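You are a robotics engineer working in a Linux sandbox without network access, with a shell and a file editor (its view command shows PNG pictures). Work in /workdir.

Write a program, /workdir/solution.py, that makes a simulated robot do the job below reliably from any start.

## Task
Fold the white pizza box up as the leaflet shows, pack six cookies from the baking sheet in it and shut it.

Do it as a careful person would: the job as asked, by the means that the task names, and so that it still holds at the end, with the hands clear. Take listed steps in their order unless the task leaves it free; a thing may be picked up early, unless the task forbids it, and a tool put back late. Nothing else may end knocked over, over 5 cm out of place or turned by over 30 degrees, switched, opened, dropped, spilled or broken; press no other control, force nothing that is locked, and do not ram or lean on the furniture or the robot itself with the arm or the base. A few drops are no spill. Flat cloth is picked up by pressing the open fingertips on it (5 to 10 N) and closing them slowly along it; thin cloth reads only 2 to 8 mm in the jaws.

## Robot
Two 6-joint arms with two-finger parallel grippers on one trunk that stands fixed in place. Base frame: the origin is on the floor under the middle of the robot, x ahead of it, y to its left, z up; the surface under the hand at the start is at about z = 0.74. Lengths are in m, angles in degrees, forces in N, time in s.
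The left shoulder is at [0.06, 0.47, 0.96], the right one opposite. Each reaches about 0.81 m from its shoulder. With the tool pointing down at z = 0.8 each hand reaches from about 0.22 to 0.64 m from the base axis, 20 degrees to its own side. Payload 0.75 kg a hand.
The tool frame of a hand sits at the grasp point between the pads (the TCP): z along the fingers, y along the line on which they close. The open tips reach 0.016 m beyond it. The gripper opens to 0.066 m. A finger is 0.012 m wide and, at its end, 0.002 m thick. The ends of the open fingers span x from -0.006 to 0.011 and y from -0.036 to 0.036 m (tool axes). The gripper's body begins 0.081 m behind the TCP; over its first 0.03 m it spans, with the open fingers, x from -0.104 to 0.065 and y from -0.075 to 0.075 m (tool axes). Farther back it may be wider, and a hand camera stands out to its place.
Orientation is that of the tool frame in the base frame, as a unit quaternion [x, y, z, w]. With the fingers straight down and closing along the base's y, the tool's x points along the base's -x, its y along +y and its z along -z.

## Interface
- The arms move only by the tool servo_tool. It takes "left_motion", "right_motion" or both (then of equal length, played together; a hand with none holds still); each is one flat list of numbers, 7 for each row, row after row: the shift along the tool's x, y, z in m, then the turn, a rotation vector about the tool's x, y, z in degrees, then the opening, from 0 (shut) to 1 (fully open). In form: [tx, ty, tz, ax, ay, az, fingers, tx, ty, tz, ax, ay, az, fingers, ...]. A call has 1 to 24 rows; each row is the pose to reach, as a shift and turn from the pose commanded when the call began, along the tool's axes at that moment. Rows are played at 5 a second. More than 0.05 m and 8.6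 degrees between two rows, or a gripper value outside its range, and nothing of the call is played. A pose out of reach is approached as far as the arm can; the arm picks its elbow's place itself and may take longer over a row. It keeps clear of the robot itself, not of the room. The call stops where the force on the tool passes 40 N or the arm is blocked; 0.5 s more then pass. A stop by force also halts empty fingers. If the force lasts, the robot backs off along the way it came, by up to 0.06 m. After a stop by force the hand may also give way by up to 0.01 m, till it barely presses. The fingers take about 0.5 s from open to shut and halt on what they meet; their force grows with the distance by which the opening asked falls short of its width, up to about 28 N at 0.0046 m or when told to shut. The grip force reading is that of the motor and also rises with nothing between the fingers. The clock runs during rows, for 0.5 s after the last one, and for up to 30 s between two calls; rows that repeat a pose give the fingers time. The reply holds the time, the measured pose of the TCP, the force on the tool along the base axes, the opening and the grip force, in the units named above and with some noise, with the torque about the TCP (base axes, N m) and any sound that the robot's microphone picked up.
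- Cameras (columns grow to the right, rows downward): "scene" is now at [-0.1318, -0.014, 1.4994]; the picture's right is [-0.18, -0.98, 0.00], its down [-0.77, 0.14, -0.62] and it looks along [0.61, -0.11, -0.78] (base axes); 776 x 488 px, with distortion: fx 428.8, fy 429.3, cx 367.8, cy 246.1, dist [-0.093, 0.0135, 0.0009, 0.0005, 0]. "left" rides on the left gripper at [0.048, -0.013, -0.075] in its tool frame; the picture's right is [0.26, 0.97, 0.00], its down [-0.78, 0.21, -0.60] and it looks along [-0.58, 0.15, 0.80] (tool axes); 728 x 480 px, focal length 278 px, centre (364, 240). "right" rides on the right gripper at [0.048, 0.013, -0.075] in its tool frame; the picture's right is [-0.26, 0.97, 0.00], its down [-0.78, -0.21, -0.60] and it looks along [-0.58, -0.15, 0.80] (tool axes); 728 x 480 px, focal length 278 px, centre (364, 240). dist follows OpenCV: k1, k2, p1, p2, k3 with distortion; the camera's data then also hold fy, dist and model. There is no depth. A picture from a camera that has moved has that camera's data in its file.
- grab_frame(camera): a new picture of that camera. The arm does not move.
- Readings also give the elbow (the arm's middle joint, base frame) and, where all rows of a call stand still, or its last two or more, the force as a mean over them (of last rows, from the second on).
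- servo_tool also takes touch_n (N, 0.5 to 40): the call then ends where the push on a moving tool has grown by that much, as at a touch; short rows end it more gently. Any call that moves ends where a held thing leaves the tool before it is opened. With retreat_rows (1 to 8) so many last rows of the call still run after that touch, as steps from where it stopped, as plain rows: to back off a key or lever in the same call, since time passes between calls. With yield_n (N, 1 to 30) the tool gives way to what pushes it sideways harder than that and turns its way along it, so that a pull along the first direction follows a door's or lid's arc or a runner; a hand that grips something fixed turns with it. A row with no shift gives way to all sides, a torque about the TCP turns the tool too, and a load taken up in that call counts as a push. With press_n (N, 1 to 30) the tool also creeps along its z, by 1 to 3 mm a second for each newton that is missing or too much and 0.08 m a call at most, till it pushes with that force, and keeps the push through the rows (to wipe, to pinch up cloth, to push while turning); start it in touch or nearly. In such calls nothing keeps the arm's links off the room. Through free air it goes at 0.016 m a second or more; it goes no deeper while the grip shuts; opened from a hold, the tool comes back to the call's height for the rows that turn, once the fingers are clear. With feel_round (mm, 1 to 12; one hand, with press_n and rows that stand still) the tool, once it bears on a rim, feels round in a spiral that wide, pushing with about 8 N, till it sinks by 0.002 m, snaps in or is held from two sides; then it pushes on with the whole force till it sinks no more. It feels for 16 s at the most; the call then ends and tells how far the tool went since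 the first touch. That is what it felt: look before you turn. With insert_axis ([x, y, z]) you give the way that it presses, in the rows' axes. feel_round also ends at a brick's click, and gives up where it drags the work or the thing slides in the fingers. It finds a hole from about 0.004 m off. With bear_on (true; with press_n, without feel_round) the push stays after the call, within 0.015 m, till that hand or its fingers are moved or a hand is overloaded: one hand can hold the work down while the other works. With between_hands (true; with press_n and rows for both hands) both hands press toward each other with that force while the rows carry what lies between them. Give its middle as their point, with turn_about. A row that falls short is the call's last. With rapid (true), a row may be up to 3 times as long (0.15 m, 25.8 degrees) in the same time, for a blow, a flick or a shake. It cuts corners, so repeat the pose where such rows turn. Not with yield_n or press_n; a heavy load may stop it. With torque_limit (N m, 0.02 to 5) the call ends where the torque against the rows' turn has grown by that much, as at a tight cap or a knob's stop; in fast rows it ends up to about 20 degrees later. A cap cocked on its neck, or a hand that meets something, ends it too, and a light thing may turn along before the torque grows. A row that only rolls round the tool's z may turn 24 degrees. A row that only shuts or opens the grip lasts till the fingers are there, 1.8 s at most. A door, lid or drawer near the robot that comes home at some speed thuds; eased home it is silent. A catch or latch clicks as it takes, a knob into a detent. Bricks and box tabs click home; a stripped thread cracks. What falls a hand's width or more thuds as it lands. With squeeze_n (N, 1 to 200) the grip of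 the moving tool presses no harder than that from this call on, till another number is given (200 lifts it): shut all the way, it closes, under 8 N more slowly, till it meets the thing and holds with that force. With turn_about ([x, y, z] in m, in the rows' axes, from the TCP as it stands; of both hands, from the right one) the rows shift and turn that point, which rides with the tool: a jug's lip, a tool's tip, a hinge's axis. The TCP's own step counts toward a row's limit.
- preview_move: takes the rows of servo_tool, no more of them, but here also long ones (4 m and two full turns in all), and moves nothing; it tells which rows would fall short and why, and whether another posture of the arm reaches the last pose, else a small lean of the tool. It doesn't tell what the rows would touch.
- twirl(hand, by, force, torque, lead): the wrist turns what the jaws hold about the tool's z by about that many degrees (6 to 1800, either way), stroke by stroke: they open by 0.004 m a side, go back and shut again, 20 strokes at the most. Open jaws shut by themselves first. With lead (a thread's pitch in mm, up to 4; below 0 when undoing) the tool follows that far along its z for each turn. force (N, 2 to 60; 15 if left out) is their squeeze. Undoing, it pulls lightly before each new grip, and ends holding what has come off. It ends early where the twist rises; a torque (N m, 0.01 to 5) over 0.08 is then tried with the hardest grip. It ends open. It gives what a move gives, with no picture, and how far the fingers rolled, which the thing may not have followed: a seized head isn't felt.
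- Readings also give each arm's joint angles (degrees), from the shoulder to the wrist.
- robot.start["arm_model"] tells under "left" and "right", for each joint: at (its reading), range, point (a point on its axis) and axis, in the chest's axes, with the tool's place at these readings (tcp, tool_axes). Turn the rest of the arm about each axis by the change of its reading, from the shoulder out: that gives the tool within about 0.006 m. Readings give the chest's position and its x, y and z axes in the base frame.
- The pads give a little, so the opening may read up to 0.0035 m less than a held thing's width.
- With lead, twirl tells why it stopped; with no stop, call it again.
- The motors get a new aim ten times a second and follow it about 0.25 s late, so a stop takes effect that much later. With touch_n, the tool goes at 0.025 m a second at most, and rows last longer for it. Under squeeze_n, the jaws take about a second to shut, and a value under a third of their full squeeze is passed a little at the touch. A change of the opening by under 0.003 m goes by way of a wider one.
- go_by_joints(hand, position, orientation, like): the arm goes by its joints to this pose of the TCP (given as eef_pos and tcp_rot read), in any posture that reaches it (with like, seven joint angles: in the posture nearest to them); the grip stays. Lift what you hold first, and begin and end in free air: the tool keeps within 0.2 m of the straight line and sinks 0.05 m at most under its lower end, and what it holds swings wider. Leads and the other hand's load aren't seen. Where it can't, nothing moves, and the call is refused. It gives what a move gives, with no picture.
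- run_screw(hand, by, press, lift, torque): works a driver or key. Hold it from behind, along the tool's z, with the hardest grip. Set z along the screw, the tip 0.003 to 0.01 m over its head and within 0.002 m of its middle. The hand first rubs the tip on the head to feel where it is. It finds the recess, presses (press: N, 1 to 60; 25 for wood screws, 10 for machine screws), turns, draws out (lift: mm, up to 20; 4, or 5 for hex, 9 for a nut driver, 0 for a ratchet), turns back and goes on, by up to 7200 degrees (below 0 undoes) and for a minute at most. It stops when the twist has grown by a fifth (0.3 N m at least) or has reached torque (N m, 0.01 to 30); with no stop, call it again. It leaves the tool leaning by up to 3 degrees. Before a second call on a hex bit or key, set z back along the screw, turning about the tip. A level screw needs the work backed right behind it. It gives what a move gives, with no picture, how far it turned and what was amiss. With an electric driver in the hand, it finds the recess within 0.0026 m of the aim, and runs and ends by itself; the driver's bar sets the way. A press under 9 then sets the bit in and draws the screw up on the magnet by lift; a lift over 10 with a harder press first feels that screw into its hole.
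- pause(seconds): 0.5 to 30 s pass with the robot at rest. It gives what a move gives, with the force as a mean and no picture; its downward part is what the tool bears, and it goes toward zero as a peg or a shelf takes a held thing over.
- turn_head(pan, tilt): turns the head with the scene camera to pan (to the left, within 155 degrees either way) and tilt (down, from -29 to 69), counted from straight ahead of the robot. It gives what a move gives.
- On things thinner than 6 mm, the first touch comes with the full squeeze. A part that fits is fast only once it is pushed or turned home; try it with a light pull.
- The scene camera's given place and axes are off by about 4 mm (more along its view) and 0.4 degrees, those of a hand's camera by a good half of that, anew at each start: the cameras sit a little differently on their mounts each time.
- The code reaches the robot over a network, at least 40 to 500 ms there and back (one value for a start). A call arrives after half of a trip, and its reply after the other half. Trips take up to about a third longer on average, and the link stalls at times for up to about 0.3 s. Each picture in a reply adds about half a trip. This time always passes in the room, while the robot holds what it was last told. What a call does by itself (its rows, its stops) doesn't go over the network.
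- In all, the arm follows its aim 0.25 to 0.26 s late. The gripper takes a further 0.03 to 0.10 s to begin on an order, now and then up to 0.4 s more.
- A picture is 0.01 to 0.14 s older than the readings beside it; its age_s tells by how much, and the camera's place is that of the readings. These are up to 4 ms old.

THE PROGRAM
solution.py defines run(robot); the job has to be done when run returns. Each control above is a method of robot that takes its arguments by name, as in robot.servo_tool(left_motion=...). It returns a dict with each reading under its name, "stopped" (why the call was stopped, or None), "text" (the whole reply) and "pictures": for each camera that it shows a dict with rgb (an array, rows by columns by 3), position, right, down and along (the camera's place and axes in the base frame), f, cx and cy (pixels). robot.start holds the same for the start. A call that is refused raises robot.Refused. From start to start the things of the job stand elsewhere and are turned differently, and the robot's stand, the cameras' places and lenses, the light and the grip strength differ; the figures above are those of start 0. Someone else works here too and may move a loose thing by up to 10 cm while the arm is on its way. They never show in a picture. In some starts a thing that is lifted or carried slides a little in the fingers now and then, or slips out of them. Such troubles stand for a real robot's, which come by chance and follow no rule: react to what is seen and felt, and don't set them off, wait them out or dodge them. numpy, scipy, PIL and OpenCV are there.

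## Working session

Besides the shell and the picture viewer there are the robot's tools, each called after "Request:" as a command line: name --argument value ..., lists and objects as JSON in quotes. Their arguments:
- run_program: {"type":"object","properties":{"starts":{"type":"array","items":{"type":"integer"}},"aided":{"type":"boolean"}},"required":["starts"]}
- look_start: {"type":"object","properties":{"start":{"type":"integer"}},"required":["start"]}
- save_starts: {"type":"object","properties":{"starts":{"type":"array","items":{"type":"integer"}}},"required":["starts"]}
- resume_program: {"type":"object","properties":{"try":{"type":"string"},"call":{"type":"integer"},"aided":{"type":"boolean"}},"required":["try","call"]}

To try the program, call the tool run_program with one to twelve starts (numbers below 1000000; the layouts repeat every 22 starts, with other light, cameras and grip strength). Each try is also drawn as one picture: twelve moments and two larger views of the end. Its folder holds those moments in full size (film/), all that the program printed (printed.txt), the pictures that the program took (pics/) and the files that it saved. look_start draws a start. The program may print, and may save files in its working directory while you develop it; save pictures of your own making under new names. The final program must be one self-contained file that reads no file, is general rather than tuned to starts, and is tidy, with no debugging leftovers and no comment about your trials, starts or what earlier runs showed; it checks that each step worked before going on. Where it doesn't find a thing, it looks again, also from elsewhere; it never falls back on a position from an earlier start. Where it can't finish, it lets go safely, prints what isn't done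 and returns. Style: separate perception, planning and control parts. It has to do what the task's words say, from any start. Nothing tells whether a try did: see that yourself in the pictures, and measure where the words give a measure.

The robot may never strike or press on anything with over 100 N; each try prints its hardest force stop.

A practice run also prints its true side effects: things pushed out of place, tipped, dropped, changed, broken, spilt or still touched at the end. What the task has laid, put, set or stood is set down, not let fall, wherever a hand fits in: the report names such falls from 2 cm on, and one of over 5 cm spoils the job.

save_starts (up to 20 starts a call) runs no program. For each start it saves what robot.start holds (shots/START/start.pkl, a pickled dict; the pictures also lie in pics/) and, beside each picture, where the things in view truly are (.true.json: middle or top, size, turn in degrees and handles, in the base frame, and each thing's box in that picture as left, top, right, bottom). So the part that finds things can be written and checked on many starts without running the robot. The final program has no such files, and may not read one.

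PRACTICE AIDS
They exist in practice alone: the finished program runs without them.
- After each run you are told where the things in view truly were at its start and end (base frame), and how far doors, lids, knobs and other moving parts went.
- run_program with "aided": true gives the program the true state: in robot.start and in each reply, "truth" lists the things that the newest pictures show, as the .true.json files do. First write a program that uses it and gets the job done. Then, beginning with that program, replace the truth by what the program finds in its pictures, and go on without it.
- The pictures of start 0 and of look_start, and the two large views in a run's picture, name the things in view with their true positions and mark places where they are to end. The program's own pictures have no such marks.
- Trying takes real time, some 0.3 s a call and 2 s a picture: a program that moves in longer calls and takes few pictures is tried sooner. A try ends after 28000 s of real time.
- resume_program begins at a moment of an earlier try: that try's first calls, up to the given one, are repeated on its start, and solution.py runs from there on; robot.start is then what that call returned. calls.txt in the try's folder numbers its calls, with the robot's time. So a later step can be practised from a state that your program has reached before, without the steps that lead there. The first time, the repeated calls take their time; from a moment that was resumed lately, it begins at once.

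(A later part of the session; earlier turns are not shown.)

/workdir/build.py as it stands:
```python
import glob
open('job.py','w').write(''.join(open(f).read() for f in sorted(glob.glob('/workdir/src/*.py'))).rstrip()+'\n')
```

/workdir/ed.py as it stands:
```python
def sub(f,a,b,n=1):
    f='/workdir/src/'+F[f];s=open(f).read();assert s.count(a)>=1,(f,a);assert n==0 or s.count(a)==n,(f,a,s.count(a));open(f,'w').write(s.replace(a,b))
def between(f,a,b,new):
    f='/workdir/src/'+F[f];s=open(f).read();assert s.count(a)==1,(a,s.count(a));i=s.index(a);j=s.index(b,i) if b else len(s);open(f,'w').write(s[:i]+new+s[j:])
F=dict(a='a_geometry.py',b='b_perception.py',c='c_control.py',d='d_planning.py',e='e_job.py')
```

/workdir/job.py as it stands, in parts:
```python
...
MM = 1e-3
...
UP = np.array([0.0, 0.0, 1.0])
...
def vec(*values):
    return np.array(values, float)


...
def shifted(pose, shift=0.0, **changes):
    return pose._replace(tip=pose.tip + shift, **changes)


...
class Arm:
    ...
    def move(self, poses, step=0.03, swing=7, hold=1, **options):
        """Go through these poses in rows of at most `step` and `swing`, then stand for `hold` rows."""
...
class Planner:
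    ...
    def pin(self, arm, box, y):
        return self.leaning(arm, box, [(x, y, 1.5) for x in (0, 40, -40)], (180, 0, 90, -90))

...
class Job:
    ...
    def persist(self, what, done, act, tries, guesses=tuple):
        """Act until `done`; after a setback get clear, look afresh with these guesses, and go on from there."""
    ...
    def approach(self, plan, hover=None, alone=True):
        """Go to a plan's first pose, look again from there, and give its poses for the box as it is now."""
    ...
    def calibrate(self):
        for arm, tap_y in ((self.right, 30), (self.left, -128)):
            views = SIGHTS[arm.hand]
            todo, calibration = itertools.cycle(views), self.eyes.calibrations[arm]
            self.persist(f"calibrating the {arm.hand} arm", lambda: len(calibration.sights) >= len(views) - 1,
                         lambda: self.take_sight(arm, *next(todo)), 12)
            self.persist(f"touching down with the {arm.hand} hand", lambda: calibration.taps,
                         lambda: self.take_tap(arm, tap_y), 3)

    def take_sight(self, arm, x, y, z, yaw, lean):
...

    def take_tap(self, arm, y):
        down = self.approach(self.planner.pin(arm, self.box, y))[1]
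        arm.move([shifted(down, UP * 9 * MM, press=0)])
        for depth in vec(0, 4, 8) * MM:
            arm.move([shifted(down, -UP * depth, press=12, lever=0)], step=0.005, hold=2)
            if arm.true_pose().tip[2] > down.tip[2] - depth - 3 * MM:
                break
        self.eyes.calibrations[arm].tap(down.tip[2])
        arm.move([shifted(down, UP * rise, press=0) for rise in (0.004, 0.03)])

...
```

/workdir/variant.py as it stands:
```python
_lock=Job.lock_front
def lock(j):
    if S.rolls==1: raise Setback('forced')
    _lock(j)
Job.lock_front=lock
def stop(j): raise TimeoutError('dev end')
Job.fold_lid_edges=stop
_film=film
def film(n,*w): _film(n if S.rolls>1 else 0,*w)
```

```bash
cd /workdir && cp -r src /tmp/src_071 && cat > /tmp/e1.py <<'EOF'
from ed import *
sub('e','''            self.persist(f"touching down with the {arm.hand} hand", lambda: calibration.taps,
                         lambda: self.take_tap(arm, tap_y), 3)
''','''            leads = itertools.count(0, 4 * MM)
            self.persist(f"touching down with the {arm.hand} hand", lambda: calibration.taps,
                         lambda: self.take_tap(arm, tap_y, next(leads)), 5)
''')
sub('e','''    def take_tap(self, arm, y):
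        down = self.approach(self.planner.pin(arm, self.box, y))[1]
        arm.move([shifted(down, UP * 9 * MM, press=0)])
        for depth in vec(0, 4, 8) * MM:
''','''    def take_tap(self, arm, y, lead):
        """Feel for the card's surface, starting `lead` above where it is expected."""
        down = self.approach(self.planner.pin(arm, self.box, y))[1]
        arm.move([shifted(down, UP * (lead + 9 * MM), press=0)])
        for depth in np.arange(-lead, 9 * MM, 4 * MM):
''')
EOF
PYTHONPATH=/workdir python3 /tmp/e1.py && python3 build.py && awk 'length>120' job.py; timeout 550 python3 dry2.py 1 8 2>&1 | tail -8 | cut -c1-200; cp job.py solution.py; wc -l solution.py; grep -n "truth\|open(" solution.py | head
```

```text
1 6s/922s (322,-74,158) ls (340,-74,158) p140 rs (430,-119,180) p140 lbe rbe lfe (340,-44,180) earL rfe (370,-74,180) fw roll(0,0.05,1,0)c2/1/1 llw p136 lf p126 rlw (430,-74,180) p136 pack cl0/5 cr0/0
8 23s/906s (379,-275,168) ls p140 rs (415,-275,170) p140 lbe rbe lfe rfe fw (370,-290,175) (370,-215,150) roll(0,0.05,1,-30)c2/10/1 rollL!10 llw (385,-185,160) p136 lf p126 rlw (460,-185,170) p136 pac
2344 solution.py
```

Request:
run_program --starts '[441,443,444,445,455,448,449,451,456,459,460,461]'

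```text
start 441: the program ran to its end; ended at 1249 s after 720 calls; force stops 0; side effects: none; picture: runs/072_start441/film.png
truly, at the start (base frame, m): white pizza box middle [0.322, -0.074, 0.741], turned 158.0 degrees; cookie middle [0.317, 0.225, 0.753], turned 114.0 degrees; white pizza box inside top [0.322, -0.076, 0.743], turned 158.0 degrees; cookie middle [0.481, 0.238, 0.753], turned -86.0 degrees; cookie middle [0.393, 0.311, 0.753], turned 64.0 degrees; cookie middle [0.475, 0.317, 0.753], turned -36.0 degrees; cookie middle [0.399, 0.231, 0.753], turned 14.0 degrees; cookie middle [0.311, 0.305, 0.753], turned 164.0 degrees; white pizza box right front ear middle [0.258, 0.089, 0.741], turned to -0.0 degrees (shut 90.0, open 0.0); white pizza box front wall middle [0.369, 0.043, 0.741], turned to -0.0 degrees (shut 90.0, open 0.0); white pizza box right side middle [0.21, -0.029, 0.741], turned to 0.0 degrees (shut 90.0, open 0.0); white pizza box wall top middle [0.379, 0.068, 0.741], turned to -0.0 degrees (shut 90.0, open 0.0); white pizza box inner wall middle [0.389, 0.093, 0.741], turned to 0.0 degrees (shut 90.0, open 0.0); stand pillar middle [0.466, 0.402, 0.789], turned -90.0 degrees; white pizza box left front ear middle [0.481, 0.0, 0.741], turned to -0.0 degrees (shut 90.0, open 0.0); white pizza box left side middle [0.434, -0.119, 0.741], turned to 0.0 degrees (shut 90.0, open 0.0)
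truly, at the end (base frame, m): stand pillar middle [0.466, 0.402, 0.789], turned -90.0 degrees; pink ice cream ball middle [0.476, 0.49, 0.771], turned -20.0 degrees; purple t-shirt middle [0.289, -0.657, 0.771]; stand pillar middle [0.518, 0.402, 0.789], turned -90.0 degrees; baking sheet middle [0.396, 0.271, 0.742], turned 94.0 degrees; purple ice cream ball middle [0.546, 0.49, 0.771], turned 120.0 degrees; wafer roll middle [0.566, 0.402, 0.783], turned -90.0 degrees; wafer roll middle [0.602, 0.402, 0.783], turned -90.0 degrees; blue ice cream ball middle [0.616, 0.49, 0.771], turned -90.0 degrees; topping board middle [0.601, 0.45, 0.755], turned -90.0 degrees; white pizza box back wall middle [0.415, -0.141, 0.766], turned to 89.9 degrees (shut 90.0, open 0.0); checked dishcloth middle [0.551, -0.65, 0.742]; wafer roll middle [0.638, 0.402, 0.783], turned -90.0 degrees; wafer roll middle [0.674, 0.402, 0.783], turned -90.0 degrees
truly, parts that move: white pizza box right front ear turns from 90 (shut) to 0 (open) degrees: -0 at the start, -4.9 to 148.2 on the way, 89.6 at the end; white pizza box front wall turns from 90 (shut) to 0 (open) degrees: -0 at the start, -0.1 to 90.6 on the way, 89.4 at the end; white pizza box right side turns from 90 (shut) to 0 (open) degrees: 0 at the start, 0 to 137.8 on the way, 89.4 at the end; white pizza box wall top turns from 90 (shut) to 0 (open) degrees: -0 at the start, -0 to 90.5 on the way, 90.1 at the end; white pizza box inner wall turns from 90 (shut) to 0 (open) degrees: 0 at the start, 0 to 110.7 on the way, 89.1 at the end; white pizza box left front ear turns from 90 (shut) to 0 (open) degrees: -0 at the start, -4.4 to 143.1 on the way, 89.6 at the end; white pizza box left side turns from 90 (shut) to 0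 (open) degrees: 0 at the start, 0 to 137.5 on the way, 89.4 at the end; white pizza box lid flap turns from 90 (shut) to 0 (open) degrees: 0 at the start, 0 to 123.4 on the way, 88.2 at the end
folding the left wing up: it has bent no farther
packing six cookies: stopped in row 8 (left hand): the held thing left the tool; the commanded pose is now the measured one
Done: the box is folded, packed with six cookies and shut.

start 443: the program ran to its end; ended at 1254 s after 693 calls; force stops 0; side effects: none; picture: runs/072_start443/film.png
truly, at the start (base frame, m): white pizza box middle [0.334, -0.065, 0.741], turned 143.0 degrees; cookie middle [0.42, 0.314, 0.753], turned 52.0 degrees; white pizza box inside top [0.333, -0.066, 0.743], turned 143.0 degrees; cookie middle [0.408, 0.234, 0.753], turned 1.0 degrees; cookie middle [0.339, 0.326, 0.753], turned 151.0 degrees; cookie middle [0.327, 0.247, 0.753], turned 102.0 degrees; cookie middle [0.501, 0.301, 0.753], turned -48.0 degrees; cookie middle [0.489, 0.222, 0.753], turned -98.0 degrees; stand pillar middle [0.466, 0.452, 0.789], turned -90.0 degrees; stand pillar middle [0.518, 0.452, 0.789], turned -90.0 degrees; pink ice cream ball middle [0.476, 0.54, 0.771], turned -20.0 degrees; wafer roll middle [0.566, 0.452, 0.783], turned -90.0 degrees; baking sheet middle [0.414, 0.274, 0.742], turned 82.0 degrees; purple ice cream ball middle [0.546, 0.54, 0.771], turned 120.0 degrees; wafer roll middle [0.602, 0.452, 0.783], turned -90.0 degrees; white pizza box right side middle [0.238, 0.007, 0.741], turned to 0.0 degrees (shut 90.0, open 0.0)
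truly, at the end (base frame, m): purple t-shirt middle [0.289, -0.607, 0.771]; stand pillar middle [0.466, 0.452, 0.789], turned -90.0 degrees; pink ice cream ball middle [0.476, 0.54, 0.771], turned -20.0 degrees; stand pillar middle [0.518, 0.452, 0.789], turned -90.0 degrees; baking sheet middle [0.414, 0.274, 0.742], turned 82.0 degrees; wafer roll middle [0.566, 0.452, 0.783], turned -90.0 degrees; purple ice cream ball middle [0.546, 0.54, 0.771], turned 120.0 degrees; wafer roll middle [0.602, 0.452, 0.783], turned -90.0 degrees; checked dishcloth middle [0.551, -0.6, 0.742]; topping board middle [0.601, 0.5, 0.755], turned -90.0 degrees; blue ice cream ball middle [0.616, 0.54, 0.771], turned -90.0 degrees; wafer roll middle [0.638, 0.452, 0.783], turned -90.0 degrees; white pizza box back wall middle [0.429, -0.128, 0.766], turned to 87.5 degrees (shut 90.0, open 0.0); wafer roll middle [0.674, 0.452, 0.783], turned -90.0 degrees
truly, parts that move: white pizza box right side turns from 90 (shut) to 0 (open) degrees: 0 at the start, 0 to 136.3 on the way, 89.6 at the end; white pizza box front wall turns from 90 (shut) to 0 (open) degrees: -0 at the start, -0.1 to 90.6 on the way, 89.4 at the end; white pizza box left lid wing turns from 90 (shut) to 0 (open) degrees: 0 at the start, 0 to 163.2 on the way, 94.6 at the end; white pizza box lid flap turns from 90 (shut) to 0 (open) degrees: 0 at the start, 0 to 124.6 on the way, 86.4 at the end; white pizza box lid turns from 90 (shut) to 0 (open) degrees: -0 at the start, -1.5 to 93.3 on the way, 93.3 at the end; white pizza box back wall turns from 90 (shut) to 0 (open) degrees: -0 at the start, -0.9 to 90.5 on the way, 87.5 at the end; white pizza box left side turns from 90 (shut) to 0 (open) degrees: 0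 at the start, 0 to 136.6 on the way, 89.5 at the end; white pizza box left back ear turns from 90 (shut) to 0 (open) degrees: 0 at the start, -3.2 to 161.3 on the way, 89.7 at the end
Done: the box is folded, packed with six cookies and shut.

start 444: the program ran to its end; ended at 1343 s after 730 calls; force stops 0; side effects: none; picture: runs/072_start444/film.png
truly, at the start (base frame, m): white pizza box middle [0.381, -0.119, 0.741], turned 179.0 degrees; cookie middle [0.47, 0.293, 0.753], turned -70.0 degrees; white pizza box inside top [0.381, -0.121, 0.743], turned 179.0 degrees; cookie middle [0.306, 0.292, 0.753], turned 90.0 degrees; cookie middle [0.307, 0.212, 0.753], turned 140.0 degrees; cookie middle [0.388, 0.293, 0.753], turned -170.0 degrees; cookie middle [0.471, 0.213, 0.753], turned -20.0 degrees; cookie middle [0.389, 0.213, 0.753], turned -120.0 degrees; white pizza box right front ear middle [0.263, 0.011, 0.741], turned to -0.0 degrees (shut 90.0, open 0.0); white pizza box front wall middle [0.384, 0.007, 0.741], turned to -0.0 degrees (shut 90.0, open 0.0); white pizza box wall top middle [0.384, 0.034, 0.741], turned to -0.0 degrees (shut 90.0, open 0.0); white pizza box inner wall middle [0.385, 0.061, 0.741], turned to 0.0 degrees (shut 90.0, open 0.0); white pizza box right side middle [0.26, -0.116, 0.741], turned to 0.0 degrees (shut 90.0, open 0.0); stand pillar middle [0.466, 0.402, 0.789], turned -90.0 degrees; baking sheet middle [0.389, 0.253, 0.742], turned -90.0 degrees; stand pillar middle [0.518, 0.402, 0.789], turned -90.0 degrees
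truly, at the end (base frame, m): stand pillar middle [0.466, 0.402, 0.789], turned -90.0 degrees; pink ice cream ball middle [0.476, 0.49, 0.771], turned -20.0 degrees; purple t-shirt middle [0.289, -0.657, 0.771]; stand pillar middle [0.518, 0.402, 0.789], turned -90.0 degrees; baking sheet middle [0.389, 0.253, 0.742], turned -90.0 degrees; purple ice cream ball middle [0.546, 0.49, 0.771], turned 120.0 degrees; wafer roll middle [0.566, 0.402, 0.783], turned -90.0 degrees; wafer roll middle [0.602, 0.402, 0.783], turned -90.0 degrees; blue ice cream ball middle [0.616, 0.49, 0.771], turned -90.0 degrees; topping board middle [0.601, 0.45, 0.755], turned -90.0 degrees; checked dishcloth middle [0.551, -0.65, 0.742]; wafer roll middle [0.638, 0.402, 0.783], turned -90.0 degrees; white pizza box back wall middle [0.446, -0.142, 0.766], turned to 87.4 degrees (shut 90.0, open 0.0)
truly, parts that move: white pizza box right front ear turns from 90 (shut) to 0 (open) degrees: -0 at the start, -3.6 to 144 on the way, 89.6 at the end; white pizza box front wall turns from 90 (shut) to 0 (open) degrees: -0 at the start, -0.2 to 90.6 on the way, 89.4 at the end; white pizza box wall top turns from 90 (shut) to 0 (open) degrees: -0 at the start, -0 to 97.6 on the way, 93.8 at the end; white pizza box inner wall turns from 90 (shut) to 0 (open) degrees: 0 at the start, 0 to 110.2 on the way, 85.4 at the end; white pizza box right side turns from 90 (shut) to 0 (open) degrees: 0 at the start, 0 to 137 on the way, 90.2 at the end; white pizza box left front ear turns from 90 (shut) to 0 (open) degrees: -0 at the start, -4.4 to 142.4 on the way, 89.6 at the end; white pizza box lid flap turns from 90 (shut) to 0 (open) degrees: 0 at the start, 0 to 124.4 on the way, 86.8 at the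 end; white pizza box right lid wing turns from 90 (shut) to 0 (open) degrees: 0 at the start, 0 to 162.5 on the way, 90.4 at the end
Done: the box is folded, packed with six cookies and shut.

start 445: the program ran to its end; ended at 1331 s after 718 calls; force stops 1, the hardest at 43 N; side effects: none; picture: runs/072_start445/film.png
truly, at the start (base frame, m): white pizza box middle [0.311, -0.299, 0.741], turned -157.0 degrees; cookie middle [0.36, 0.051, 0.753], turned -3.0 degrees; white pizza box inside top [0.312, -0.301, 0.743], turned -157.0 degrees; cookie middle [0.298, 0.147, 0.753], turned 147.0 degrees; cookie middle [0.378, 0.128, 0.753], turned 47.0 degrees; cookie middle [0.28, 0.069, 0.753], turned 97.0 degrees; cookie middle [0.458, 0.11, 0.753], turned -53.0 degrees; cookie middle [0.439, 0.032, 0.753], turned -103.0 degrees; white pizza box left front ear middle [0.373, -0.135, 0.741], turned to -0.0 degrees (shut 90.0, open 0.0); white pizza box left side middle [0.423, -0.253, 0.741], turned to 0.0 degrees (shut 90.0, open 0.0); white pizza box front wall middle [0.263, -0.183, 0.741], turned to -0.0 degrees (shut 90.0, open 0.0); white pizza box wall top middle [0.252, -0.158, 0.741], turned to 0.0 degrees (shut 90.0, open 0.0); white pizza box inner wall middle [0.242, -0.133, 0.741], turned to 0.0 degrees (shut 90.0, open 0.0); box leaflet middle [0.651, -0.225, 0.873], turned -89.0 degrees; baking sheet middle [0.369, 0.089, 0.742], turned 77.0 degrees; white pizza box left back ear middle [0.471, -0.368, 0.741], turned to 0.0 degrees (shut 90.0, open 0.0)
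truly, at the end (base frame, m): white pizza box middle [0.355, -0.171, 0.741], turned -173.0 degrees; white pizza box right back ear middle [0.298, -0.277, 0.766], turned to 90.0 degrees (shut 90.0, open 0.0); white pizza box back wall middle [0.368, -0.273, 0.766], turned to 87.4 degrees (shut 90.0, open 0.0); pink ice cream ball middle [0.476, 0.34, 0.771], turned -20.0 degrees; stand pillar middle [0.466, 0.252, 0.789], turned -90.0 degrees; white pizza box lid middle [0.356, -0.178, 0.789], turned to 92.7 degrees (shut 90.0, open 0.0); white pizza box right lid wing middle [0.265, -0.186, 0.77], turned to 91.9 degrees (shut 90.0, open 0.0); white pizza box right side middle [0.259, -0.183, 0.766], turned to 89.6 degrees (shut 90.0, open 0.0); purple ice cream ball middle [0.546, 0.34, 0.771], turned 120.0 degrees; stand pillar middle [0.518, 0.252, 0.789], turned -90.0 degrees; cone stand base middle [0.566, 0.605, 0.749], turned -90.0 degrees; white pizza box left side middle [0.451, -0.159, 0.766], turned to 89.9 degrees (shut 90.0, open 0.0); wafer roll middle [0.566, 0.252, 0.783], turned -90.0 degrees; blue ice cream ball middle [0.616, 0.34, 0.771], turned -90.0 degrees; purple t-shirt middle [0.289, -0.807, 0.771]; wafer roll middle [0.602, 0.252, 0.783], turned -90.0 degrees
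truly, parts that move: white pizza box left front ear turns from 90 (shut) to 0 (open) degrees: -0 at the start, -4.5 to 144.5 on the way, 90 at the end; white pizza box left side turns from 90 (shut) to 0 (open) degrees: 0 at the start, 0 to 137.5 on the way, 89.9 at the end; white pizza box front wall turns from 90 (shut) to 0 (open) degrees: -0 at the start, -0.2 to 90.6 on the way, 89.4 at the end; white pizza box wall top turns from 90 (shut) to 0 (open) degrees: 0 at the start, 0 to 97.7 on the way, 93.2 at the end; white pizza box inner wall turns from 90 (shut) to 0 (open) degrees: 0 at the start, 0 to 110.3 on the way, 86 at the end; white pizza box left back ear turns from 90 (shut) to 0 (open) degrees: 0 at the start, -4.6 to 162.2 on the way, 89.8 at the end; white pizza box right back ear turns from 90 (shut) to 0 (open) degrees: 0 at the start, -3.7 to 162.1 on the way, 90 at the end; white pizza box back wall turns from 90 (shut) to 0 (open) degrees: -0 at the start, -0.8 to 90.5 on the way, 87.4 at the end
folding the left wing up: it has bent no farther
Done: the box is folded, packed with six cookies and shut.

start 455: the program ran to its end; ended at 1327 s after 749 calls; force stops 2, the hardest at 43 N; side effects: none; picture: runs/072_start455/film.png
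truly, at the start (base frame, m): white pizza box middle [0.351, -0.24, 0.741], turned -158.0 degrees; cookie middle [0.334, 0.04, 0.753], turned -169.0 degrees; white pizza box inside top [0.351, -0.242, 0.743], turned -158.0 degrees; cookie middle [0.38, 0.216, 0.753], turned 81.0 degrees; cookie middle [0.302, 0.201, 0.753], turned 31.0 degrees; cookie middle [0.412, 0.056, 0.753], turned -119.0 degrees; cookie middle [0.396, 0.136, 0.753], turned -19.0 degrees; cookie middle [0.318, 0.12, 0.753], turned -69.0 degrees; stand pillar middle [0.516, 0.252, 0.789], turned -90.0 degrees; baking sheet middle [0.357, 0.128, 0.742], turned 11.0 degrees; stand pillar middle [0.568, 0.252, 0.789], turned -90.0 degrees; pink ice cream ball middle [0.526, 0.34, 0.771], turned -20.0 degrees; white pizza box front wall middle [0.304, -0.123, 0.741], turned to -0.0 degrees (shut 90.0, open 0.0); white pizza box wall top middle [0.293, -0.098, 0.741], turned to -0.0 degrees (shut 90.0, open 0.0); white pizza box inner wall middle [0.283, -0.073, 0.741], turned to 0.0 degrees (shut 90.0, open 0.0); white pizza box left front ear middle [0.415, -0.077, 0.741], turned to -0.0 degrees (shut 90.0, open 0.0)
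truly, at the end (base frame, m): white pizza box back wall middle [0.369, -0.282, 0.766], turned to 87.4 degrees (shut 90.0, open 0.0); pink ice cream ball middle [0.526, 0.34, 0.771], turned -20.0 degrees; white pizza box lid middle [0.362, -0.187, 0.791], turned to 92.0 degrees (shut 90.0, open 0.0); white pizza box right lid wing middle [0.27, -0.191, 0.772], turned to 90.6 degrees (shut 90.0, open 0.0); stand pillar middle [0.516, 0.252, 0.789], turned -90.0 degrees; white pizza box right side middle [0.265, -0.187, 0.766], turned to 89.5 degrees (shut 90.0, open 0.0); purple ice cream ball middle [0.596, 0.34, 0.771], turned 120.0 degrees; stand pillar middle [0.568, 0.252, 0.789], turned -90.0 degrees; white pizza box left side middle [0.458, -0.173, 0.766], turned to 89.6 degrees (shut 90.0, open 0.0); purple t-shirt middle [0.339, -0.807, 0.771]; baking sheet middle [0.359, 0.13, 0.742], turned 12.0 degrees; wafer roll middle [0.616, 0.252, 0.783], turned -90.0 degrees; cone stand base middle [0.616, 0.605, 0.749], turned -90.0 degrees; white pizza box wall top middle [0.354, -0.082, 0.789], turned to 93.0 degrees (shut 90.0, open 0.0); white pizza box lid flap middle [0.355, -0.09, 0.772], turned to 87.5 degrees (shut 90.0, open 0.0)
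truly, parts that move: white pizza box front wall turns from 90 (shut) to 0 (open) degrees: -0 at the start, -0.1 to 90.6 on the way, 89.4 at the end; white pizza box wall top turns from 90 (shut) to 0 (open) degrees: -0 at the start, -0 to 97.7 on the way, 93 at the end; white pizza box inner wall turns from 90 (shut) to 0 (open) degrees: 0 at the start, 0 to 110.3 on the way, 86.2 at the end; white pizza box left front ear turns from 90 (shut) to 0 (open) degrees: -0 at the start, -5.4 to 150.1 on the way, 89.6 at the end; white pizza box left side turns from 90 (shut) to 0 (open) degrees: 0 at the start, 0 to 138.1 on the way, 89.6 at the end; white pizza box right side turns from 90 (shut) to 0 (open) degrees: 0 at the start, 0 to 137 on the way, 89.5 at the end; white pizza box right back ear turns from 90 (shut) to 0 (open) degrees: 0 at the start, -3.8 to 162.8 on the way, 90 at the end; white pizza box right lid wing turns from 90 (shut) to 0 (open) degrees: 0 at the start, 0 to 166.2 on the way, 90.6 at the end
Done: the box is folded, packed with six cookies and shut.

start 448: the program ran to its end; ended at 1397 s after 793 calls; force stops 3, the hardest at 45 N; side effects: none; picture: runs/072_start448/film.png
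truly, at the start (base frame, m): white pizza box middle [0.38, -0.275, 0.741], turned 168.0 degrees; cookie middle [0.478, 0.087, 0.753], turned -64.0 degrees; white pizza box inside top [0.379, -0.276, 0.743], turned 168.0 degrees; cookie middle [0.323, -0.01, 0.753], turned 146.0 degrees; cookie middle [0.487, 0.008, 0.753], turned -14.0 degrees; cookie middle [0.405, -0.001, 0.753], turned -114.0 degrees; cookie middle [0.396, 0.079, 0.753], turned -164.0 degrees; cookie middle [0.315, 0.07, 0.753], turned 96.0 degrees; white pizza box front wall middle [0.405, -0.151, 0.741], turned to -0.0 degrees (shut 90.0, open 0.0); white pizza box wall top middle [0.411, -0.125, 0.741], turned to -0.0 degrees (shut 90.0, open 0.0); white pizza box inner wall middle [0.416, -0.098, 0.741], turned to 0.0 degrees (shut 90.0, open 0.0); baking sheet middle [0.401, 0.039, 0.742], turned -84.0 degrees; white pizza box left front ear middle [0.523, -0.174, 0.741], turned to -0.0 degrees (shut 90.0, open 0.0); white pizza box left side middle [0.498, -0.299, 0.741], turned to 0.0 degrees (shut 90.0, open 0.0); white pizza box right front ear middle [0.287, -0.125, 0.741], turned to -0.0 degrees (shut 90.0, open 0.0); white pizza box right side middle [0.261, -0.25, 0.741], turned to 0.0 degrees (shut 90.0, open 0.0)
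truly, at the end (base frame, m): white pizza box middle [0.4, -0.203, 0.741], turned -180.0 degrees; white pizza box back wall middle [0.401, -0.305, 0.766], turned to 89.3 degrees (shut 90.0, open 0.0); white pizza box right lid wing middle [0.309, -0.207, 0.767], turned to 91.2 degrees (shut 90.0, open 0.0); white pizza box lid middle [0.4, -0.209, 0.786], turned to 92.7 degrees (shut 90.0, open 0.0); white pizza box right side middle [0.304, -0.204, 0.766], turned to 89.6 degrees (shut 90.0, open 0.0); pink ice cream ball middle [0.526, 0.34, 0.771], turned -20.0 degrees; stand pillar middle [0.516, 0.252, 0.789], turned -90.0 degrees; white pizza box left side middle [0.497, -0.202, 0.766], turned to 89.4 degrees (shut 90.0, open 0.0); purple ice cream ball middle [0.596, 0.34, 0.771], turned 120.0 degrees; stand pillar middle [0.568, 0.252, 0.789], turned -90.0 degrees; white pizza box wall top middle [0.4, -0.105, 0.79], turned to 88.8 degrees (shut 90.0, open 0.0); purple t-shirt middle [0.339, -0.807, 0.771]; white pizza box lid flap middle [0.4, -0.112, 0.763], turned to 87.4 degrees (shut 90.0, open 0.0); white pizza box inner wall middle [0.4, -0.109, 0.766], turned to 90.3 degrees (shut 90.0, open 0.0); white pizza box front wall middle [0.4, -0.101, 0.766], turned to 89.4 degrees (shut 90.0, open 0.0); cone stand base middle [0.616, 0.605, 0.749], turned -90.0 degrees
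truly, parts that move: white pizza box front wall turns from 90 (shut) to 0 (open) degrees: -0 at the start, -0.1 to 90.6 on the way, 89.4 at the end; white pizza box wall top turns from 90 (shut) to 0 (open) degrees: -0 at the start, -0 to 89.4 on the way, 88.8 at the end; white pizza box inner wall turns from 90 (shut) to 0 (open) degrees: 0 at the start, 0 to 113.3 on the way, 90.3 at the end; white pizza box left front ear turns from 90 (shut) to 0 (open) degrees: -0 at the start, -4.7 to 146.6 on the way, 89.6 at the end; white pizza box left side turns from 90 (shut) to 0 (open) degrees: 0 at the start, 0 to 137.7 on the way, 89.4 at the end; white pizza box right front ear turns from 90 (shut) to 0 (open) degrees: -0 at the start, -5.4 to 144.7 on the way, 89.6 at the end; white pizza box right side turns from 90 (shut) to 0 (open) degrees: 0 at the start, 0 to 138.1 on the way, 89.6 at the end; white pizza box back wall turns from 90 (shut) to 0 (open) degrees: -0 at the start, -1.1 to 90.5 on the way, 89.3 at the end
Done: the box is folded, packed with six cookies and shut.

start 449: the program ran to its end; ended at 1435 s after 733 calls; force stops 0; side effects: none; picture: runs/072_start449/film.png
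truly, at the start (base frame, m): white pizza box middle [0.368, -0.26, 0.741], turned -169.0 degrees; cookie middle [0.306, 0.07, 0.753], turned 174.0 degrees; white pizza box inside top [0.369, -0.262, 0.743], turned -169.0 degrees; cookie middle [0.465, 0.108, 0.753], turned -26.0 degrees; cookie middle [0.484, 0.031, 0.753], turned -76.0 degrees; cookie middle [0.404, 0.011, 0.753], turned 24.0 degrees; cookie middle [0.325, -0.008, 0.753], turned 124.0 degrees; cookie middle [0.386, 0.089, 0.753], turned 74.0 degrees; white pizza box front wall middle [0.344, -0.137, 0.741], turned to -0.0 degrees (shut 90.0, open 0.0); white pizza box wall top middle [0.339, -0.11, 0.741], turned to -0.0 degrees (shut 90.0, open 0.0); baking sheet middle [0.395, 0.05, 0.742], turned 104.0 degrees; white pizza box right side middle [0.25, -0.284, 0.741], turned to 0.0 degrees (shut 90.0, open 0.0); white pizza box left side middle [0.487, -0.237, 0.741], turned to 0.0 degrees (shut 90.0, open 0.0); white pizza box inner wall middle [0.334, -0.084, 0.741], turned to 0.0 degrees (shut 90.0, open 0.0); white pizza box right front ear middle [0.226, -0.158, 0.741], turned to -0.0 degrees (shut 90.0, open 0.0); white pizza box left front ear middle [0.462, -0.112, 0.741], turned to -0.0 degrees (shut 90.0, open 0.0)
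truly, at the end (base frame, m): white pizza box back wall middle [0.381, -0.305, 0.766], turned to 88.8 degrees (shut 90.0, open 0.0); pink ice cream ball middle [0.476, 0.34, 0.771], turned -20.0 degrees; white pizza box lid middle [0.381, -0.209, 0.786], turned to 93.0 degrees (shut 90.0, open 0.0); white pizza box right lid wing middle [0.29, -0.207, 0.767], turned to 92.0 degrees (shut 90.0, open 0.0); white pizza box right side middle [0.285, -0.203, 0.766], turned to 89.5 degrees (shut 90.0, open 0.0); stand pillar middle [0.466, 0.252, 0.789], turned -90.0 degrees; purple ice cream ball middle [0.546, 0.34, 0.771], turned 120.0 degrees; stand pillar middle [0.518, 0.252, 0.789], turned -90.0 degrees; white pizza box left side middle [0.478, -0.203, 0.766], turned to 89.5 degrees (shut 90.0, open 0.0); cone stand base middle [0.566, 0.605, 0.749], turned -90.0 degrees; wafer roll middle [0.566, 0.252, 0.783], turned -90.0 degrees; purple t-shirt middle [0.289, -0.807, 0.771]; white pizza box wall top middle [0.381, -0.105, 0.79], turned to 89.2 degrees (shut 90.0, open 0.0); blue ice cream ball middle [0.616, 0.34, 0.771], turned -90.0 degrees; white pizza box lid flap middle [0.381, -0.113, 0.764], turned to 87.0 degrees (shut 90.0, open 0.0); white pizza box front wall middle [0.381, -0.101, 0.766], turned to 89.4 degrees (shut 90.0, open 0.0)
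truly, parts that move: white pizza box front wall turns from 90 (shut) to 0 (open) degrees: -0 at the start, -0.2 to 90.6 on the way, 89.4 at the end; white pizza box wall top turns from 90 (shut) to 0 (open) degrees: -0 at the start, -0 to 89.9 on the way, 89.2 at the end; white pizza box right side turns from 90 (shut) to 0 (open) degrees: 0 at the start, 0 to 137.8 on the way, 89.5 at the end; white pizza box left side turns from 90 (shut) to 0 (open) degrees: 0 at the start, 0 to 138.3 on the way, 89.5 at the end; white pizza box inner wall turns from 90 (shut) to 0 (open) degrees: 0 at the start, 0 to 113.1 on the way, 89.9 at the end; white pizza box right front ear turns from 90 (shut) to 0 (open) degrees: -0 at the start, -4.9 to 145.3 on the way, 89.6 at the end; white pizza box left front ear turns from 90 (shut) to 0 (open) degrees: -0 at the start, -5.6 to 147.6 on the way, 89.6 at the end; white pizza box right back ear turns from 90 (shut) to 0 (open) degrees: 0 at the start, -5.1 to 162 on the way, 90.5 at the end
packing six cookies: the cookie is not where it was
packing six cookies: stopped in row 8 (right hand): the held thing left the tool; the commanded pose is now the measured one
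packing six cookies: stopped in row 8 (right hand): the held thing left the tool; the commanded pose is now the measured one
packing six cookies: stopped in row 9 (right hand): the held thing left the tool; the commanded pose is now the measured one
Done: the box is folded, packed with six cookies and shut.

start 451: the program ran to its end; ended at 1449 s after 862 calls; force stops 3, the hardest at 46 N; side effects: none; picture: runs/072_start451/film.png
truly, at the start (base frame, m): white pizza box middle [0.446, -0.249, 0.741], turned -168.0 degrees; cookie middle [0.39, 0.085, 0.753], turned 157.0 degrees; white pizza box inside top [0.446, -0.251, 0.743], turned -168.0 degrees; cookie middle [0.381, 0.166, 0.753], turned 57.0 degrees; cookie middle [0.46, 0.176, 0.753], turned 7.0 degrees; cookie middle [0.47, 0.094, 0.753], turned 107.0 degrees; cookie middle [0.4, 0.003, 0.753], turned -103.0 degrees; cookie middle [0.48, 0.013, 0.753], turned -153.0 degrees; white pizza box right front ear middle [0.302, -0.149, 0.741], turned to -0.0 degrees (shut 90.0, open 0.0); white pizza box front wall middle [0.42, -0.126, 0.741], turned to -0.0 degrees (shut 90.0, open 0.0); white pizza box wall top middle [0.415, -0.099, 0.741], turned to -0.0 degrees (shut 90.0, open 0.0); white pizza box inner wall middle [0.409, -0.073, 0.741], turned to 0.0 degrees (shut 90.0, open 0.0); white pizza box right side middle [0.328, -0.274, 0.741], turned to 0.0 degrees (shut 90.0, open 0.0); white pizza box left front ear middle [0.538, -0.1, 0.741], turned to -0.0 degrees (shut 90.0, open 0.0); baking sheet middle [0.43, 0.089, 0.742], turned -173.0 degrees; white pizza box right back ear middle [0.354, -0.396, 0.741], turned to 0.0 degrees (shut 90.0, open 0.0)
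truly, at the end (base frame, m): white pizza box back wall middle [0.441, -0.298, 0.766], turned to 87.4 degrees (shut 90.0, open 0.0); white pizza box right lid wing middle [0.35, -0.198, 0.771], turned to 91.3 degrees (shut 90.0, open 0.0); white pizza box right side middle [0.345, -0.194, 0.766], turned to 89.5 degrees (shut 90.0, open 0.0); white pizza box lid middle [0.442, -0.202, 0.79], turned to 92.4 degrees (shut 90.0, open 0.0); white pizza box left side middle [0.538, -0.196, 0.766], turned to 89.5 degrees (shut 90.0, open 0.0); pink ice cream ball middle [0.626, 0.34, 0.771], turned -20.0 degrees; purple t-shirt middle [0.439, -0.807, 0.771]; white pizza box wall top middle [0.443, -0.097, 0.789], turned to 92.9 degrees (shut 90.0, open 0.0); stand pillar middle [0.616, 0.252, 0.789], turned -90.0 degrees; white pizza box lid flap middle [0.443, -0.105, 0.77], turned to 87.1 degrees (shut 90.0, open 0.0)
truly, parts that move: white pizza box right front ear turns from 90 (shut) to 0 (open) degrees: -0 at the start, -2.8 to 146 on the way, 90.9 at the end; white pizza box front wall turns from 90 (shut) to 0 (open) degrees: -0 at the start, -0.1 to 90.6 on the way, 90.5 at the end; white pizza box wall top turns from 90 (shut) to 0 (open) degrees: -0 at the start, -0 to 96.5 on the way, 92.9 at the end; white pizza box inner wall turns from 90 (shut) to 0 (open) degrees: 0 at the start, 0 to 110.6 on the way, 86.2 at the end; white pizza box right side turns from 90 (shut) to 0 (open) degrees: 0 at the start, 0 to 136.4 on the way, 89.5 at the end; white pizza box left front ear turns from 90 (shut) to 0 (open) degrees: -0 at the start, -6.3 to 143.7 on the way, 89.6 at the end; white pizza box right back ear turns from 90 (shut) to 0 (open) degrees: 0 at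 the start, -1.1 to 162.4 on the way, 90 at the end; white pizza box left side turns from 90 (shut) to 0 (open) degrees: 0 at the start, 0 to 138.7 on the way, 89.5 at the end
packing six cookies: stopped in row 10 (right hand): the held thing left the tool; the commanded pose is now the measured one
Done: the box is folded, packed with six cookies and shut.

start 456: the program ran to its end; ended at 1343 s after 713 calls; force stops 0; side effects: none; picture: runs/072_start456/film.png
truly, at the start (base frame, m): white pizza box middle [0.461, -0.064, 0.741], turned -177.0 degrees; cookie middle [0.426, 0.351, 0.753], turned 151.0 degrees; white pizza box inside top [0.461, -0.066, 0.743], turned -177.0 degrees; cookie middle [0.507, 0.337, 0.753], turned 51.0 degrees; cookie middle [0.493, 0.259, 0.753], turned 1.0 degrees; cookie middle [0.587, 0.324, 0.753], turned -49.0 degrees; cookie middle [0.574, 0.245, 0.753], turned -99.0 degrees; cookie middle [0.413, 0.272, 0.753], turned 101.0 degrees; white pizza box right side middle [0.341, -0.07, 0.741], turned to 0.0 degrees (shut 90.0, open 0.0); white pizza box right front ear middle [0.335, 0.058, 0.741], turned to -0.0 degrees (shut 90.0, open 0.0); white pizza box right back ear middle [0.347, -0.195, 0.741], turned to 0.0 degrees (shut 90.0, open 0.0); white pizza box front wall middle [0.456, 0.062, 0.741], turned to -0.0 degrees (shut 90.0, open 0.0); white pizza box wall top middle [0.454, 0.089, 0.741], turned to -0.0 degrees (shut 90.0, open 0.0); white pizza box inner wall middle [0.453, 0.116, 0.741], turned to 0.0 degrees (shut 90.0, open 0.0); white pizza box back wall middle [0.467, -0.19, 0.741], turned to -0.0 degrees (shut 90.0, open 0.0); stand pillar middle [0.566, 0.452, 0.789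], turned -90.0 degrees
truly, at the end (base frame, m): purple t-shirt middle [0.389, -0.607, 0.771]; stand pillar middle [0.566, 0.452, 0.789], turned -90.0 degrees; baking sheet middle [0.5, 0.298, 0.742], turned 81.0 degrees; pink ice cream ball middle [0.576, 0.54, 0.771], turned -20.0 degrees; stand pillar middle [0.618, 0.452, 0.789], turned -90.0 degrees; purple ice cream ball middle [0.646, 0.54, 0.771], turned 120.0 degrees; wafer roll middle [0.666, 0.452, 0.783], turned -90.0 degrees; white pizza box back wall middle [0.458, -0.134, 0.766], turned to 90.5 degrees (shut 90.0, open 0.0)
truly, parts that move: white pizza box right side turns from 90 (shut) to 0 (open) degrees: 0 at the start, 0 to 132.8 on the way, 89.4 at the end; white pizza box right front ear turns from 90 (shut) to 0 (open) degrees: -0 at the start, -0.9 to 149 on the way, 89.6 at the end; white pizza box right back ear turns from 90 (shut) to 0 (open) degrees: 0 at the start, -0.1 to 162.9 on the way, 90 at the end; white pizza box front wall turns from 90 (shut) to 0 (open) degrees: -0 at the start, -0.1 to 90.6 on the way, 89.4 at the end; white pizza box wall top turns from 90 (shut) to 0 (open) degrees: -0 at the start, -0 to 85.5 on the way, 84.9 at the end; white pizza box inner wall turns from 90 (shut) to 0 (open) degrees: 0 at the start, 0 to 117 on the way, 94.2 at the end; white pizza box back wall turns from 90 (shut) to 0 (open) degrees: -0 at the start, -1.1 to 90.5 on the way, 90.5 at the end; white pizza box right lid wing turns from 90 (shut) to 0 (open) degrees: 0 at the start, 0 to 161.5 on the way, 90.9 at the end
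packing six cookies: the cookie is not where it was
Done: the box is folded, packed with six cookies and shut.

start 459: the program ran to its end; ended at 1332 s after 744 calls; force stops 1, the hardest at 40 N; side effects: none; picture: runs/072_start459/film.png
truly, at the start (base frame, m): white pizza box middle [0.448, -0.24, 0.741], turned -175.0 degrees; cookie middle [0.585, 0.194, 0.753], turned -17.0 degrees; white pizza box inside top [0.448, -0.242, 0.743], turned -175.0 degrees; cookie middle [0.51, 0.162, 0.753], turned 83.0 degrees; cookie middle [0.434, 0.13, 0.753], turned -177.0 degrees; cookie middle [0.541, 0.088, 0.753], turned 33.0 degrees; cookie middle [0.466, 0.056, 0.753], turned 133.0 degrees; cookie middle [0.616, 0.12, 0.753], turned -67.0 degrees; white pizza box right front ear middle [0.316, -0.124, 0.741], turned to -0.0 degrees (shut 90.0, open 0.0); baking sheet middle [0.525, 0.125, 0.742], turned 113.0 degrees; white pizza box right side middle [0.328, -0.251, 0.741], turned to 0.0 degrees (shut 90.0, open 0.0); white pizza box front wall middle [0.437, -0.115, 0.741], turned to -0.0 degrees (shut 90.0, open 0.0); white pizza box wall top middle [0.434, -0.088, 0.741], turned to -0.0 degrees (shut 90.0, open 0.0); white pizza box inner wall middle [0.432, -0.061, 0.741], turned to 0.0 degrees (shut 90.0, open 0.0); stand pillar middle [0.616, 0.302, 0.789], turned -90.0 degrees; stand pillar middle [0.668, 0.302, 0.789], turned -90.0 degrees
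truly, at the end (base frame, m): white pizza box middle [0.466, -0.103, 0.741], turned -176.0 degrees; white pizza box back wall middle [0.472, -0.204, 0.766], turned to 89.1 degrees (shut 90.0, open 0.0); purple t-shirt middle [0.439, -0.757, 0.771]; pink ice cream ball middle [0.626, 0.39, 0.771], turned -20.0 degrees; stand pillar middle [0.616, 0.302, 0.789], turned -90.0 degrees; white pizza box right lid wing middle [0.374, -0.111, 0.767], turned to 90.5 degrees (shut 90.0, open 0.0); white pizza box right side middle [0.369, -0.109, 0.766], turned to 89.4 degrees (shut 90.0, open 0.0)
truly, parts that move: white pizza box right front ear turns from 90 (shut) to 0 (open) degrees: -0 at the start, -4 to 148.1 on the way, 89.6 at the end; white pizza box right side turns from 90 (shut) to 0 (open) degrees: 0 at the start, 0 to 137.2 on the way, 89.4 at the end; white pizza box front wall turns from 90 (shut) to 0 (open) degrees: -0 at the start, -0.8 to 90.6 on the way, 89.4 at the end; white pizza box wall top turns from 90 (shut) to 0 (open) degrees: -0 at the start, -0.1 to 97.6 on the way, 90.3 at the end; white pizza box inner wall turns from 90 (shut) to 0 (open) degrees: 0 at the start, 0 to 109.9 on the way, 88.8 at the end; white pizza box right back ear turns from 90 (shut) to 0 (open) degrees: 0 at the start, -1.6 to 163 on the way, 89.6 at the end; white pizza box left front ear turns from 90 (shut) to 0 (open) degrees: -0 at the start, -5.6 to 142.3 on the way, 89.6 at the end; white pizza box back wall turns from 90 (shut) to 0 (open) degrees: -0 at the start, -1.5 to 90.5 on the way, 89.1 at the end
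packing six cookies: stopped in row 8 (left hand): the held thing left the tool; the commanded pose is now the measured one
packing six cookies: the cookie is not where it was
Done: the box is folded, packed with six cookies and shut.

start 460: the program ran to its end; ended at 1465 s after 808 calls; force stops 1, the hardest at 40 N; side effects: none; picture: runs/072_start460/film.png
truly, at the start (base frame, m): white pizza box middle [0.404, -0.028, 0.741], turned -175.0 degrees; cookie middle [0.314, 0.22, 0.753], turned 140.0 degrees; white pizza box inside top [0.404, -0.029, 0.743], turned -175.0 degrees; cookie middle [0.396, 0.22, 0.753], turned -120.0 degrees; cookie middle [0.314, 0.3, 0.753], turned 90.0 degrees; cookie middle [0.478, 0.3, 0.753], turned -70.0 degrees; cookie middle [0.396, 0.3, 0.753], turned -170.0 degrees; cookie middle [0.478, 0.22, 0.753], turned -20.0 degrees; white pizza box right front ear middle [0.272, 0.089, 0.741], turned to -0.0 degrees (shut 90.0, open 0.0); white pizza box right side middle [0.283, -0.038, 0.741], turned to 0.0 degrees (shut 90.0, open 0.0); stand pillar middle [0.516, 0.452, 0.789], turned -90.0 degrees; white pizza box front wall middle [0.392, 0.098, 0.741], turned to -0.0 degrees (shut 90.0, open 0.0); white pizza box wall top middle [0.39, 0.125, 0.741], turned to -0.0 degrees (shut 90.0, open 0.0); white pizza box inner wall middle [0.388, 0.152, 0.741], turned to 0.0 degrees (shut 90.0, open 0.0); pink ice cream ball middle [0.526, 0.54, 0.771], turned -20.0 degrees; stand pillar middle [0.568, 0.452, 0.789], turned -90.0 degrees
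truly, at the end (base frame, m): purple t-shirt middle [0.339, -0.607, 0.771]; stand pillar middle [0.516, 0.452, 0.789], turned -90.0 degrees; pink ice cream ball middle [0.526, 0.54, 0.771], turned -20.0 degrees; baking sheet middle [0.396, 0.261, 0.742], turned -90.0 degrees; stand pillar middle [0.568, 0.452, 0.789], turned -90.0 degrees; wafer roll middle [0.616, 0.452, 0.783], turned -90.0 degrees; purple ice cream ball middle [0.596, 0.54, 0.771], turned 120.0 degrees; white pizza box back wall middle [0.448, -0.161, 0.766], turned to 87.5 degrees (shut 90.0, open 0.0); wafer roll middle [0.652, 0.452, 0.783], turned -90.0 degrees; checked dishcloth middle [0.601, -0.6, 0.742]; topping board middle [0.651, 0.5, 0.755], turned -90.0 degrees; blue ice cream ball middle [0.666, 0.54, 0.771], turned -90.0 degrees
truly, parts that move: white pizza box right front ear turns from 90 (shut) to 0 (open) degrees: -0 at the start, -0.5 to 148 on the way, 89.6 at the end; white pizza box right side turns from 90 (shut) to 0 (open) degrees: 0 at the start, 0 to 133.7 on the way, 89.6 at the end; white pizza box front wall turns from 90 (shut) to 0 (open) degrees: -0 at the start, -0.1 to 90.6 on the way, 89.4 at the end; white pizza box wall top turns from 90 (shut) to 0 (open) degrees: -0 at the start, -0 to 97.2 on the way, 93.3 at the end; white pizza box inner wall turns from 90 (shut) to 0 (open) degrees: 0 at the start, 0 to 110.4 on the way, 85.9 at the end; white pizza box right back ear turns from 90 (shut) to 0 (open) degrees: 0 at the start, 0 to 159.8 on the way, 90.8 at the end; white pizza box back wall turns from 90 (shut) to 0 (open) degrees: -0 at the start, -0.6 to 90.5 on the way, 87.5 at the end; white pizza box lid flap turns from 90 (shut) to 0 (open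) degrees: 0 at the start, 0 to 124.6 on the way, 87 at the end
touching down with the right hand: stopped in row 3 (right hand): the force on the tool passed its limit at 40 N (the readings are from after the stop); the commanded pose is now the measured one
Done: the box is folded, packed with six cookies and shut.

start 461: the program ran to its end; ended at 1280 s after 759 calls; force stops 1, the hardest at 41 N; side effects: none; picture: runs/072_start461/film.png
truly, at the start (base frame, m): white pizza box middle [0.382, -0.201, 0.741], turned 147.0 degrees; cookie middle [0.334, 0.082, 0.753], turned -91.0 degrees; white pizza box inside top [0.381, -0.203, 0.743], turned 147.0 degrees; cookie middle [0.383, 0.186, 0.753], turned 119.0 degrees; cookie middle [0.356, 0.263, 0.753], turned 19.0 degrees; cookie middle [0.28, 0.236, 0.753], turned 69.0 degrees; cookie middle [0.307, 0.159, 0.753], turned 169.0 degrees; cookie middle [0.41, 0.108, 0.753], turned -141.0 degrees; baking sheet middle [0.345, 0.172, 0.742], turned -161.0 degrees; white pizza box right front ear middle [0.349, -0.029, 0.741], turned to -0.0 degrees (shut 90.0, open 0.0); stand pillar middle [0.516, 0.302, 0.789], turned -90.0 degrees; white pizza box right side middle [0.28, -0.136, 0.741], turned to 0.0 degrees (shut 90.0, open 0.0); white pizza box front wall middle [0.45, -0.095, 0.741], turned to -0.0 degrees (shut 90.0, open 0.0); white pizza box wall top middle [0.464, -0.072, 0.741], turned to -0.0 degrees (shut 90.0, open 0.0); white pizza box inner wall middle [0.479, -0.049, 0.741], turned to 0.0 degrees (shut 90.0, open 0.0); stand pillar middle [0.568, 0.302, 0.789], turned -90.0 degrees
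truly, at the end (base frame, m): pink ice cream ball middle [0.526, 0.39, 0.771], turned -20.0 degrees; stand pillar middle [0.516, 0.302, 0.789], turned -90.0 degrees; stand pillar middle [0.568, 0.302, 0.789], turned -90.0 degrees; purple t-shirt middle [0.339, -0.757, 0.771]; purple ice cream ball middle [0.596, 0.39, 0.771], turned 120.0 degrees; baking sheet middle [0.345, 0.172, 0.742], turned -161.0 degrees; white pizza box back wall middle [0.463, -0.167, 0.766], turned to 90.4 degrees (shut 90.0, open 0.0); wafer roll middle [0.616, 0.302, 0.783], turned -90.0 degrees
truly, parts that move: white pizza box right front ear turns from 90 (shut) to 0 (open) degrees: -0 at the start, -4.1 to 148.2 on the way, 89.6 at the end; white pizza box right side turns from 90 (shut) to 0 (open) degrees: 0 at the start, 0 to 137.3 on the way, 89.4 at the end; white pizza box front wall turns from 90 (shut) to 0 (open) degrees: -0 at the start, -0.1 to 90.6 on the way, 89.4 at the end; white pizza box wall top turns from 90 (shut) to 0 (open) degrees: -0 at the start, -0.5 to 90.4 on the way, 89.7 at the end; white pizza box inner wall turns from 90 (shut) to 0 (open) degrees: 0 at the start, 0 to 111 on the way, 89.5 at the end; white pizza box right back ear turns from 90 (shut) to 0 (open) degrees: 0 at the start, -4.3 to 162.2 on the way, 89.9 at the end; white pizza box left lid wing turns from 90 (shut) to 0 (open) degrees: 0 at the start, 0 to 161.1 on the way, 93.3 at the end; white pizza box lid turns from 90 (shut) to 0 (open) degrees: -0 at the start, -1.2 to 91.8 on the way, 91.6 at the end
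Done: the box is folded, packed with six cookies and shut.
```

```bash
cd /workdir && cp -r src /tmp/src_072 && cp solution.py /tmp/solution_072.py && cat ends.py && python3 ends.py 072; ls runs/072_start441 runs/072_start441/film
```

```text
import sys,glob,cv2,numpy as np
# ends.py RUN : last film frame of every start, cropped
ims=[]
for d in sorted(glob.glob(f'runs/{sys.argv[1]}_start*')):
    f=sorted(glob.glob(d+'/film/*.png'))[-1]
    im=cv2.imread(f);h,w=im.shape[:2]
    im=im[int(h*.2):int(h*.8),int(w*.1):int(w*.68)]
    im=cv2.resize(im,(470,305),interpolation=cv2.INTER_CUBIC)
    cv2.putText(im,d.split('start')[1],(4,18),0,.6,(0,255,255),2);ims.append(im)
ims+=[ims[0]*0]*(-len(ims)%4)
cv2.imwrite('v/a.png',np.vstack([np.hstack(ims[i:i+4]) for i in range(0,len(ims),4)]))
runs/072_start441:
calls.txt
film
film.png
pics
printed.txt
solution.py

runs/072_start441/film:
00_0s.png
01_254s.png
02_500s.png
03_716s.png
04_809s.png
05_877s.png
06_939s.png
07_1022s.png
08_1080s.png
09_1125s.png
10_1181s.png
11_1249s.png
```

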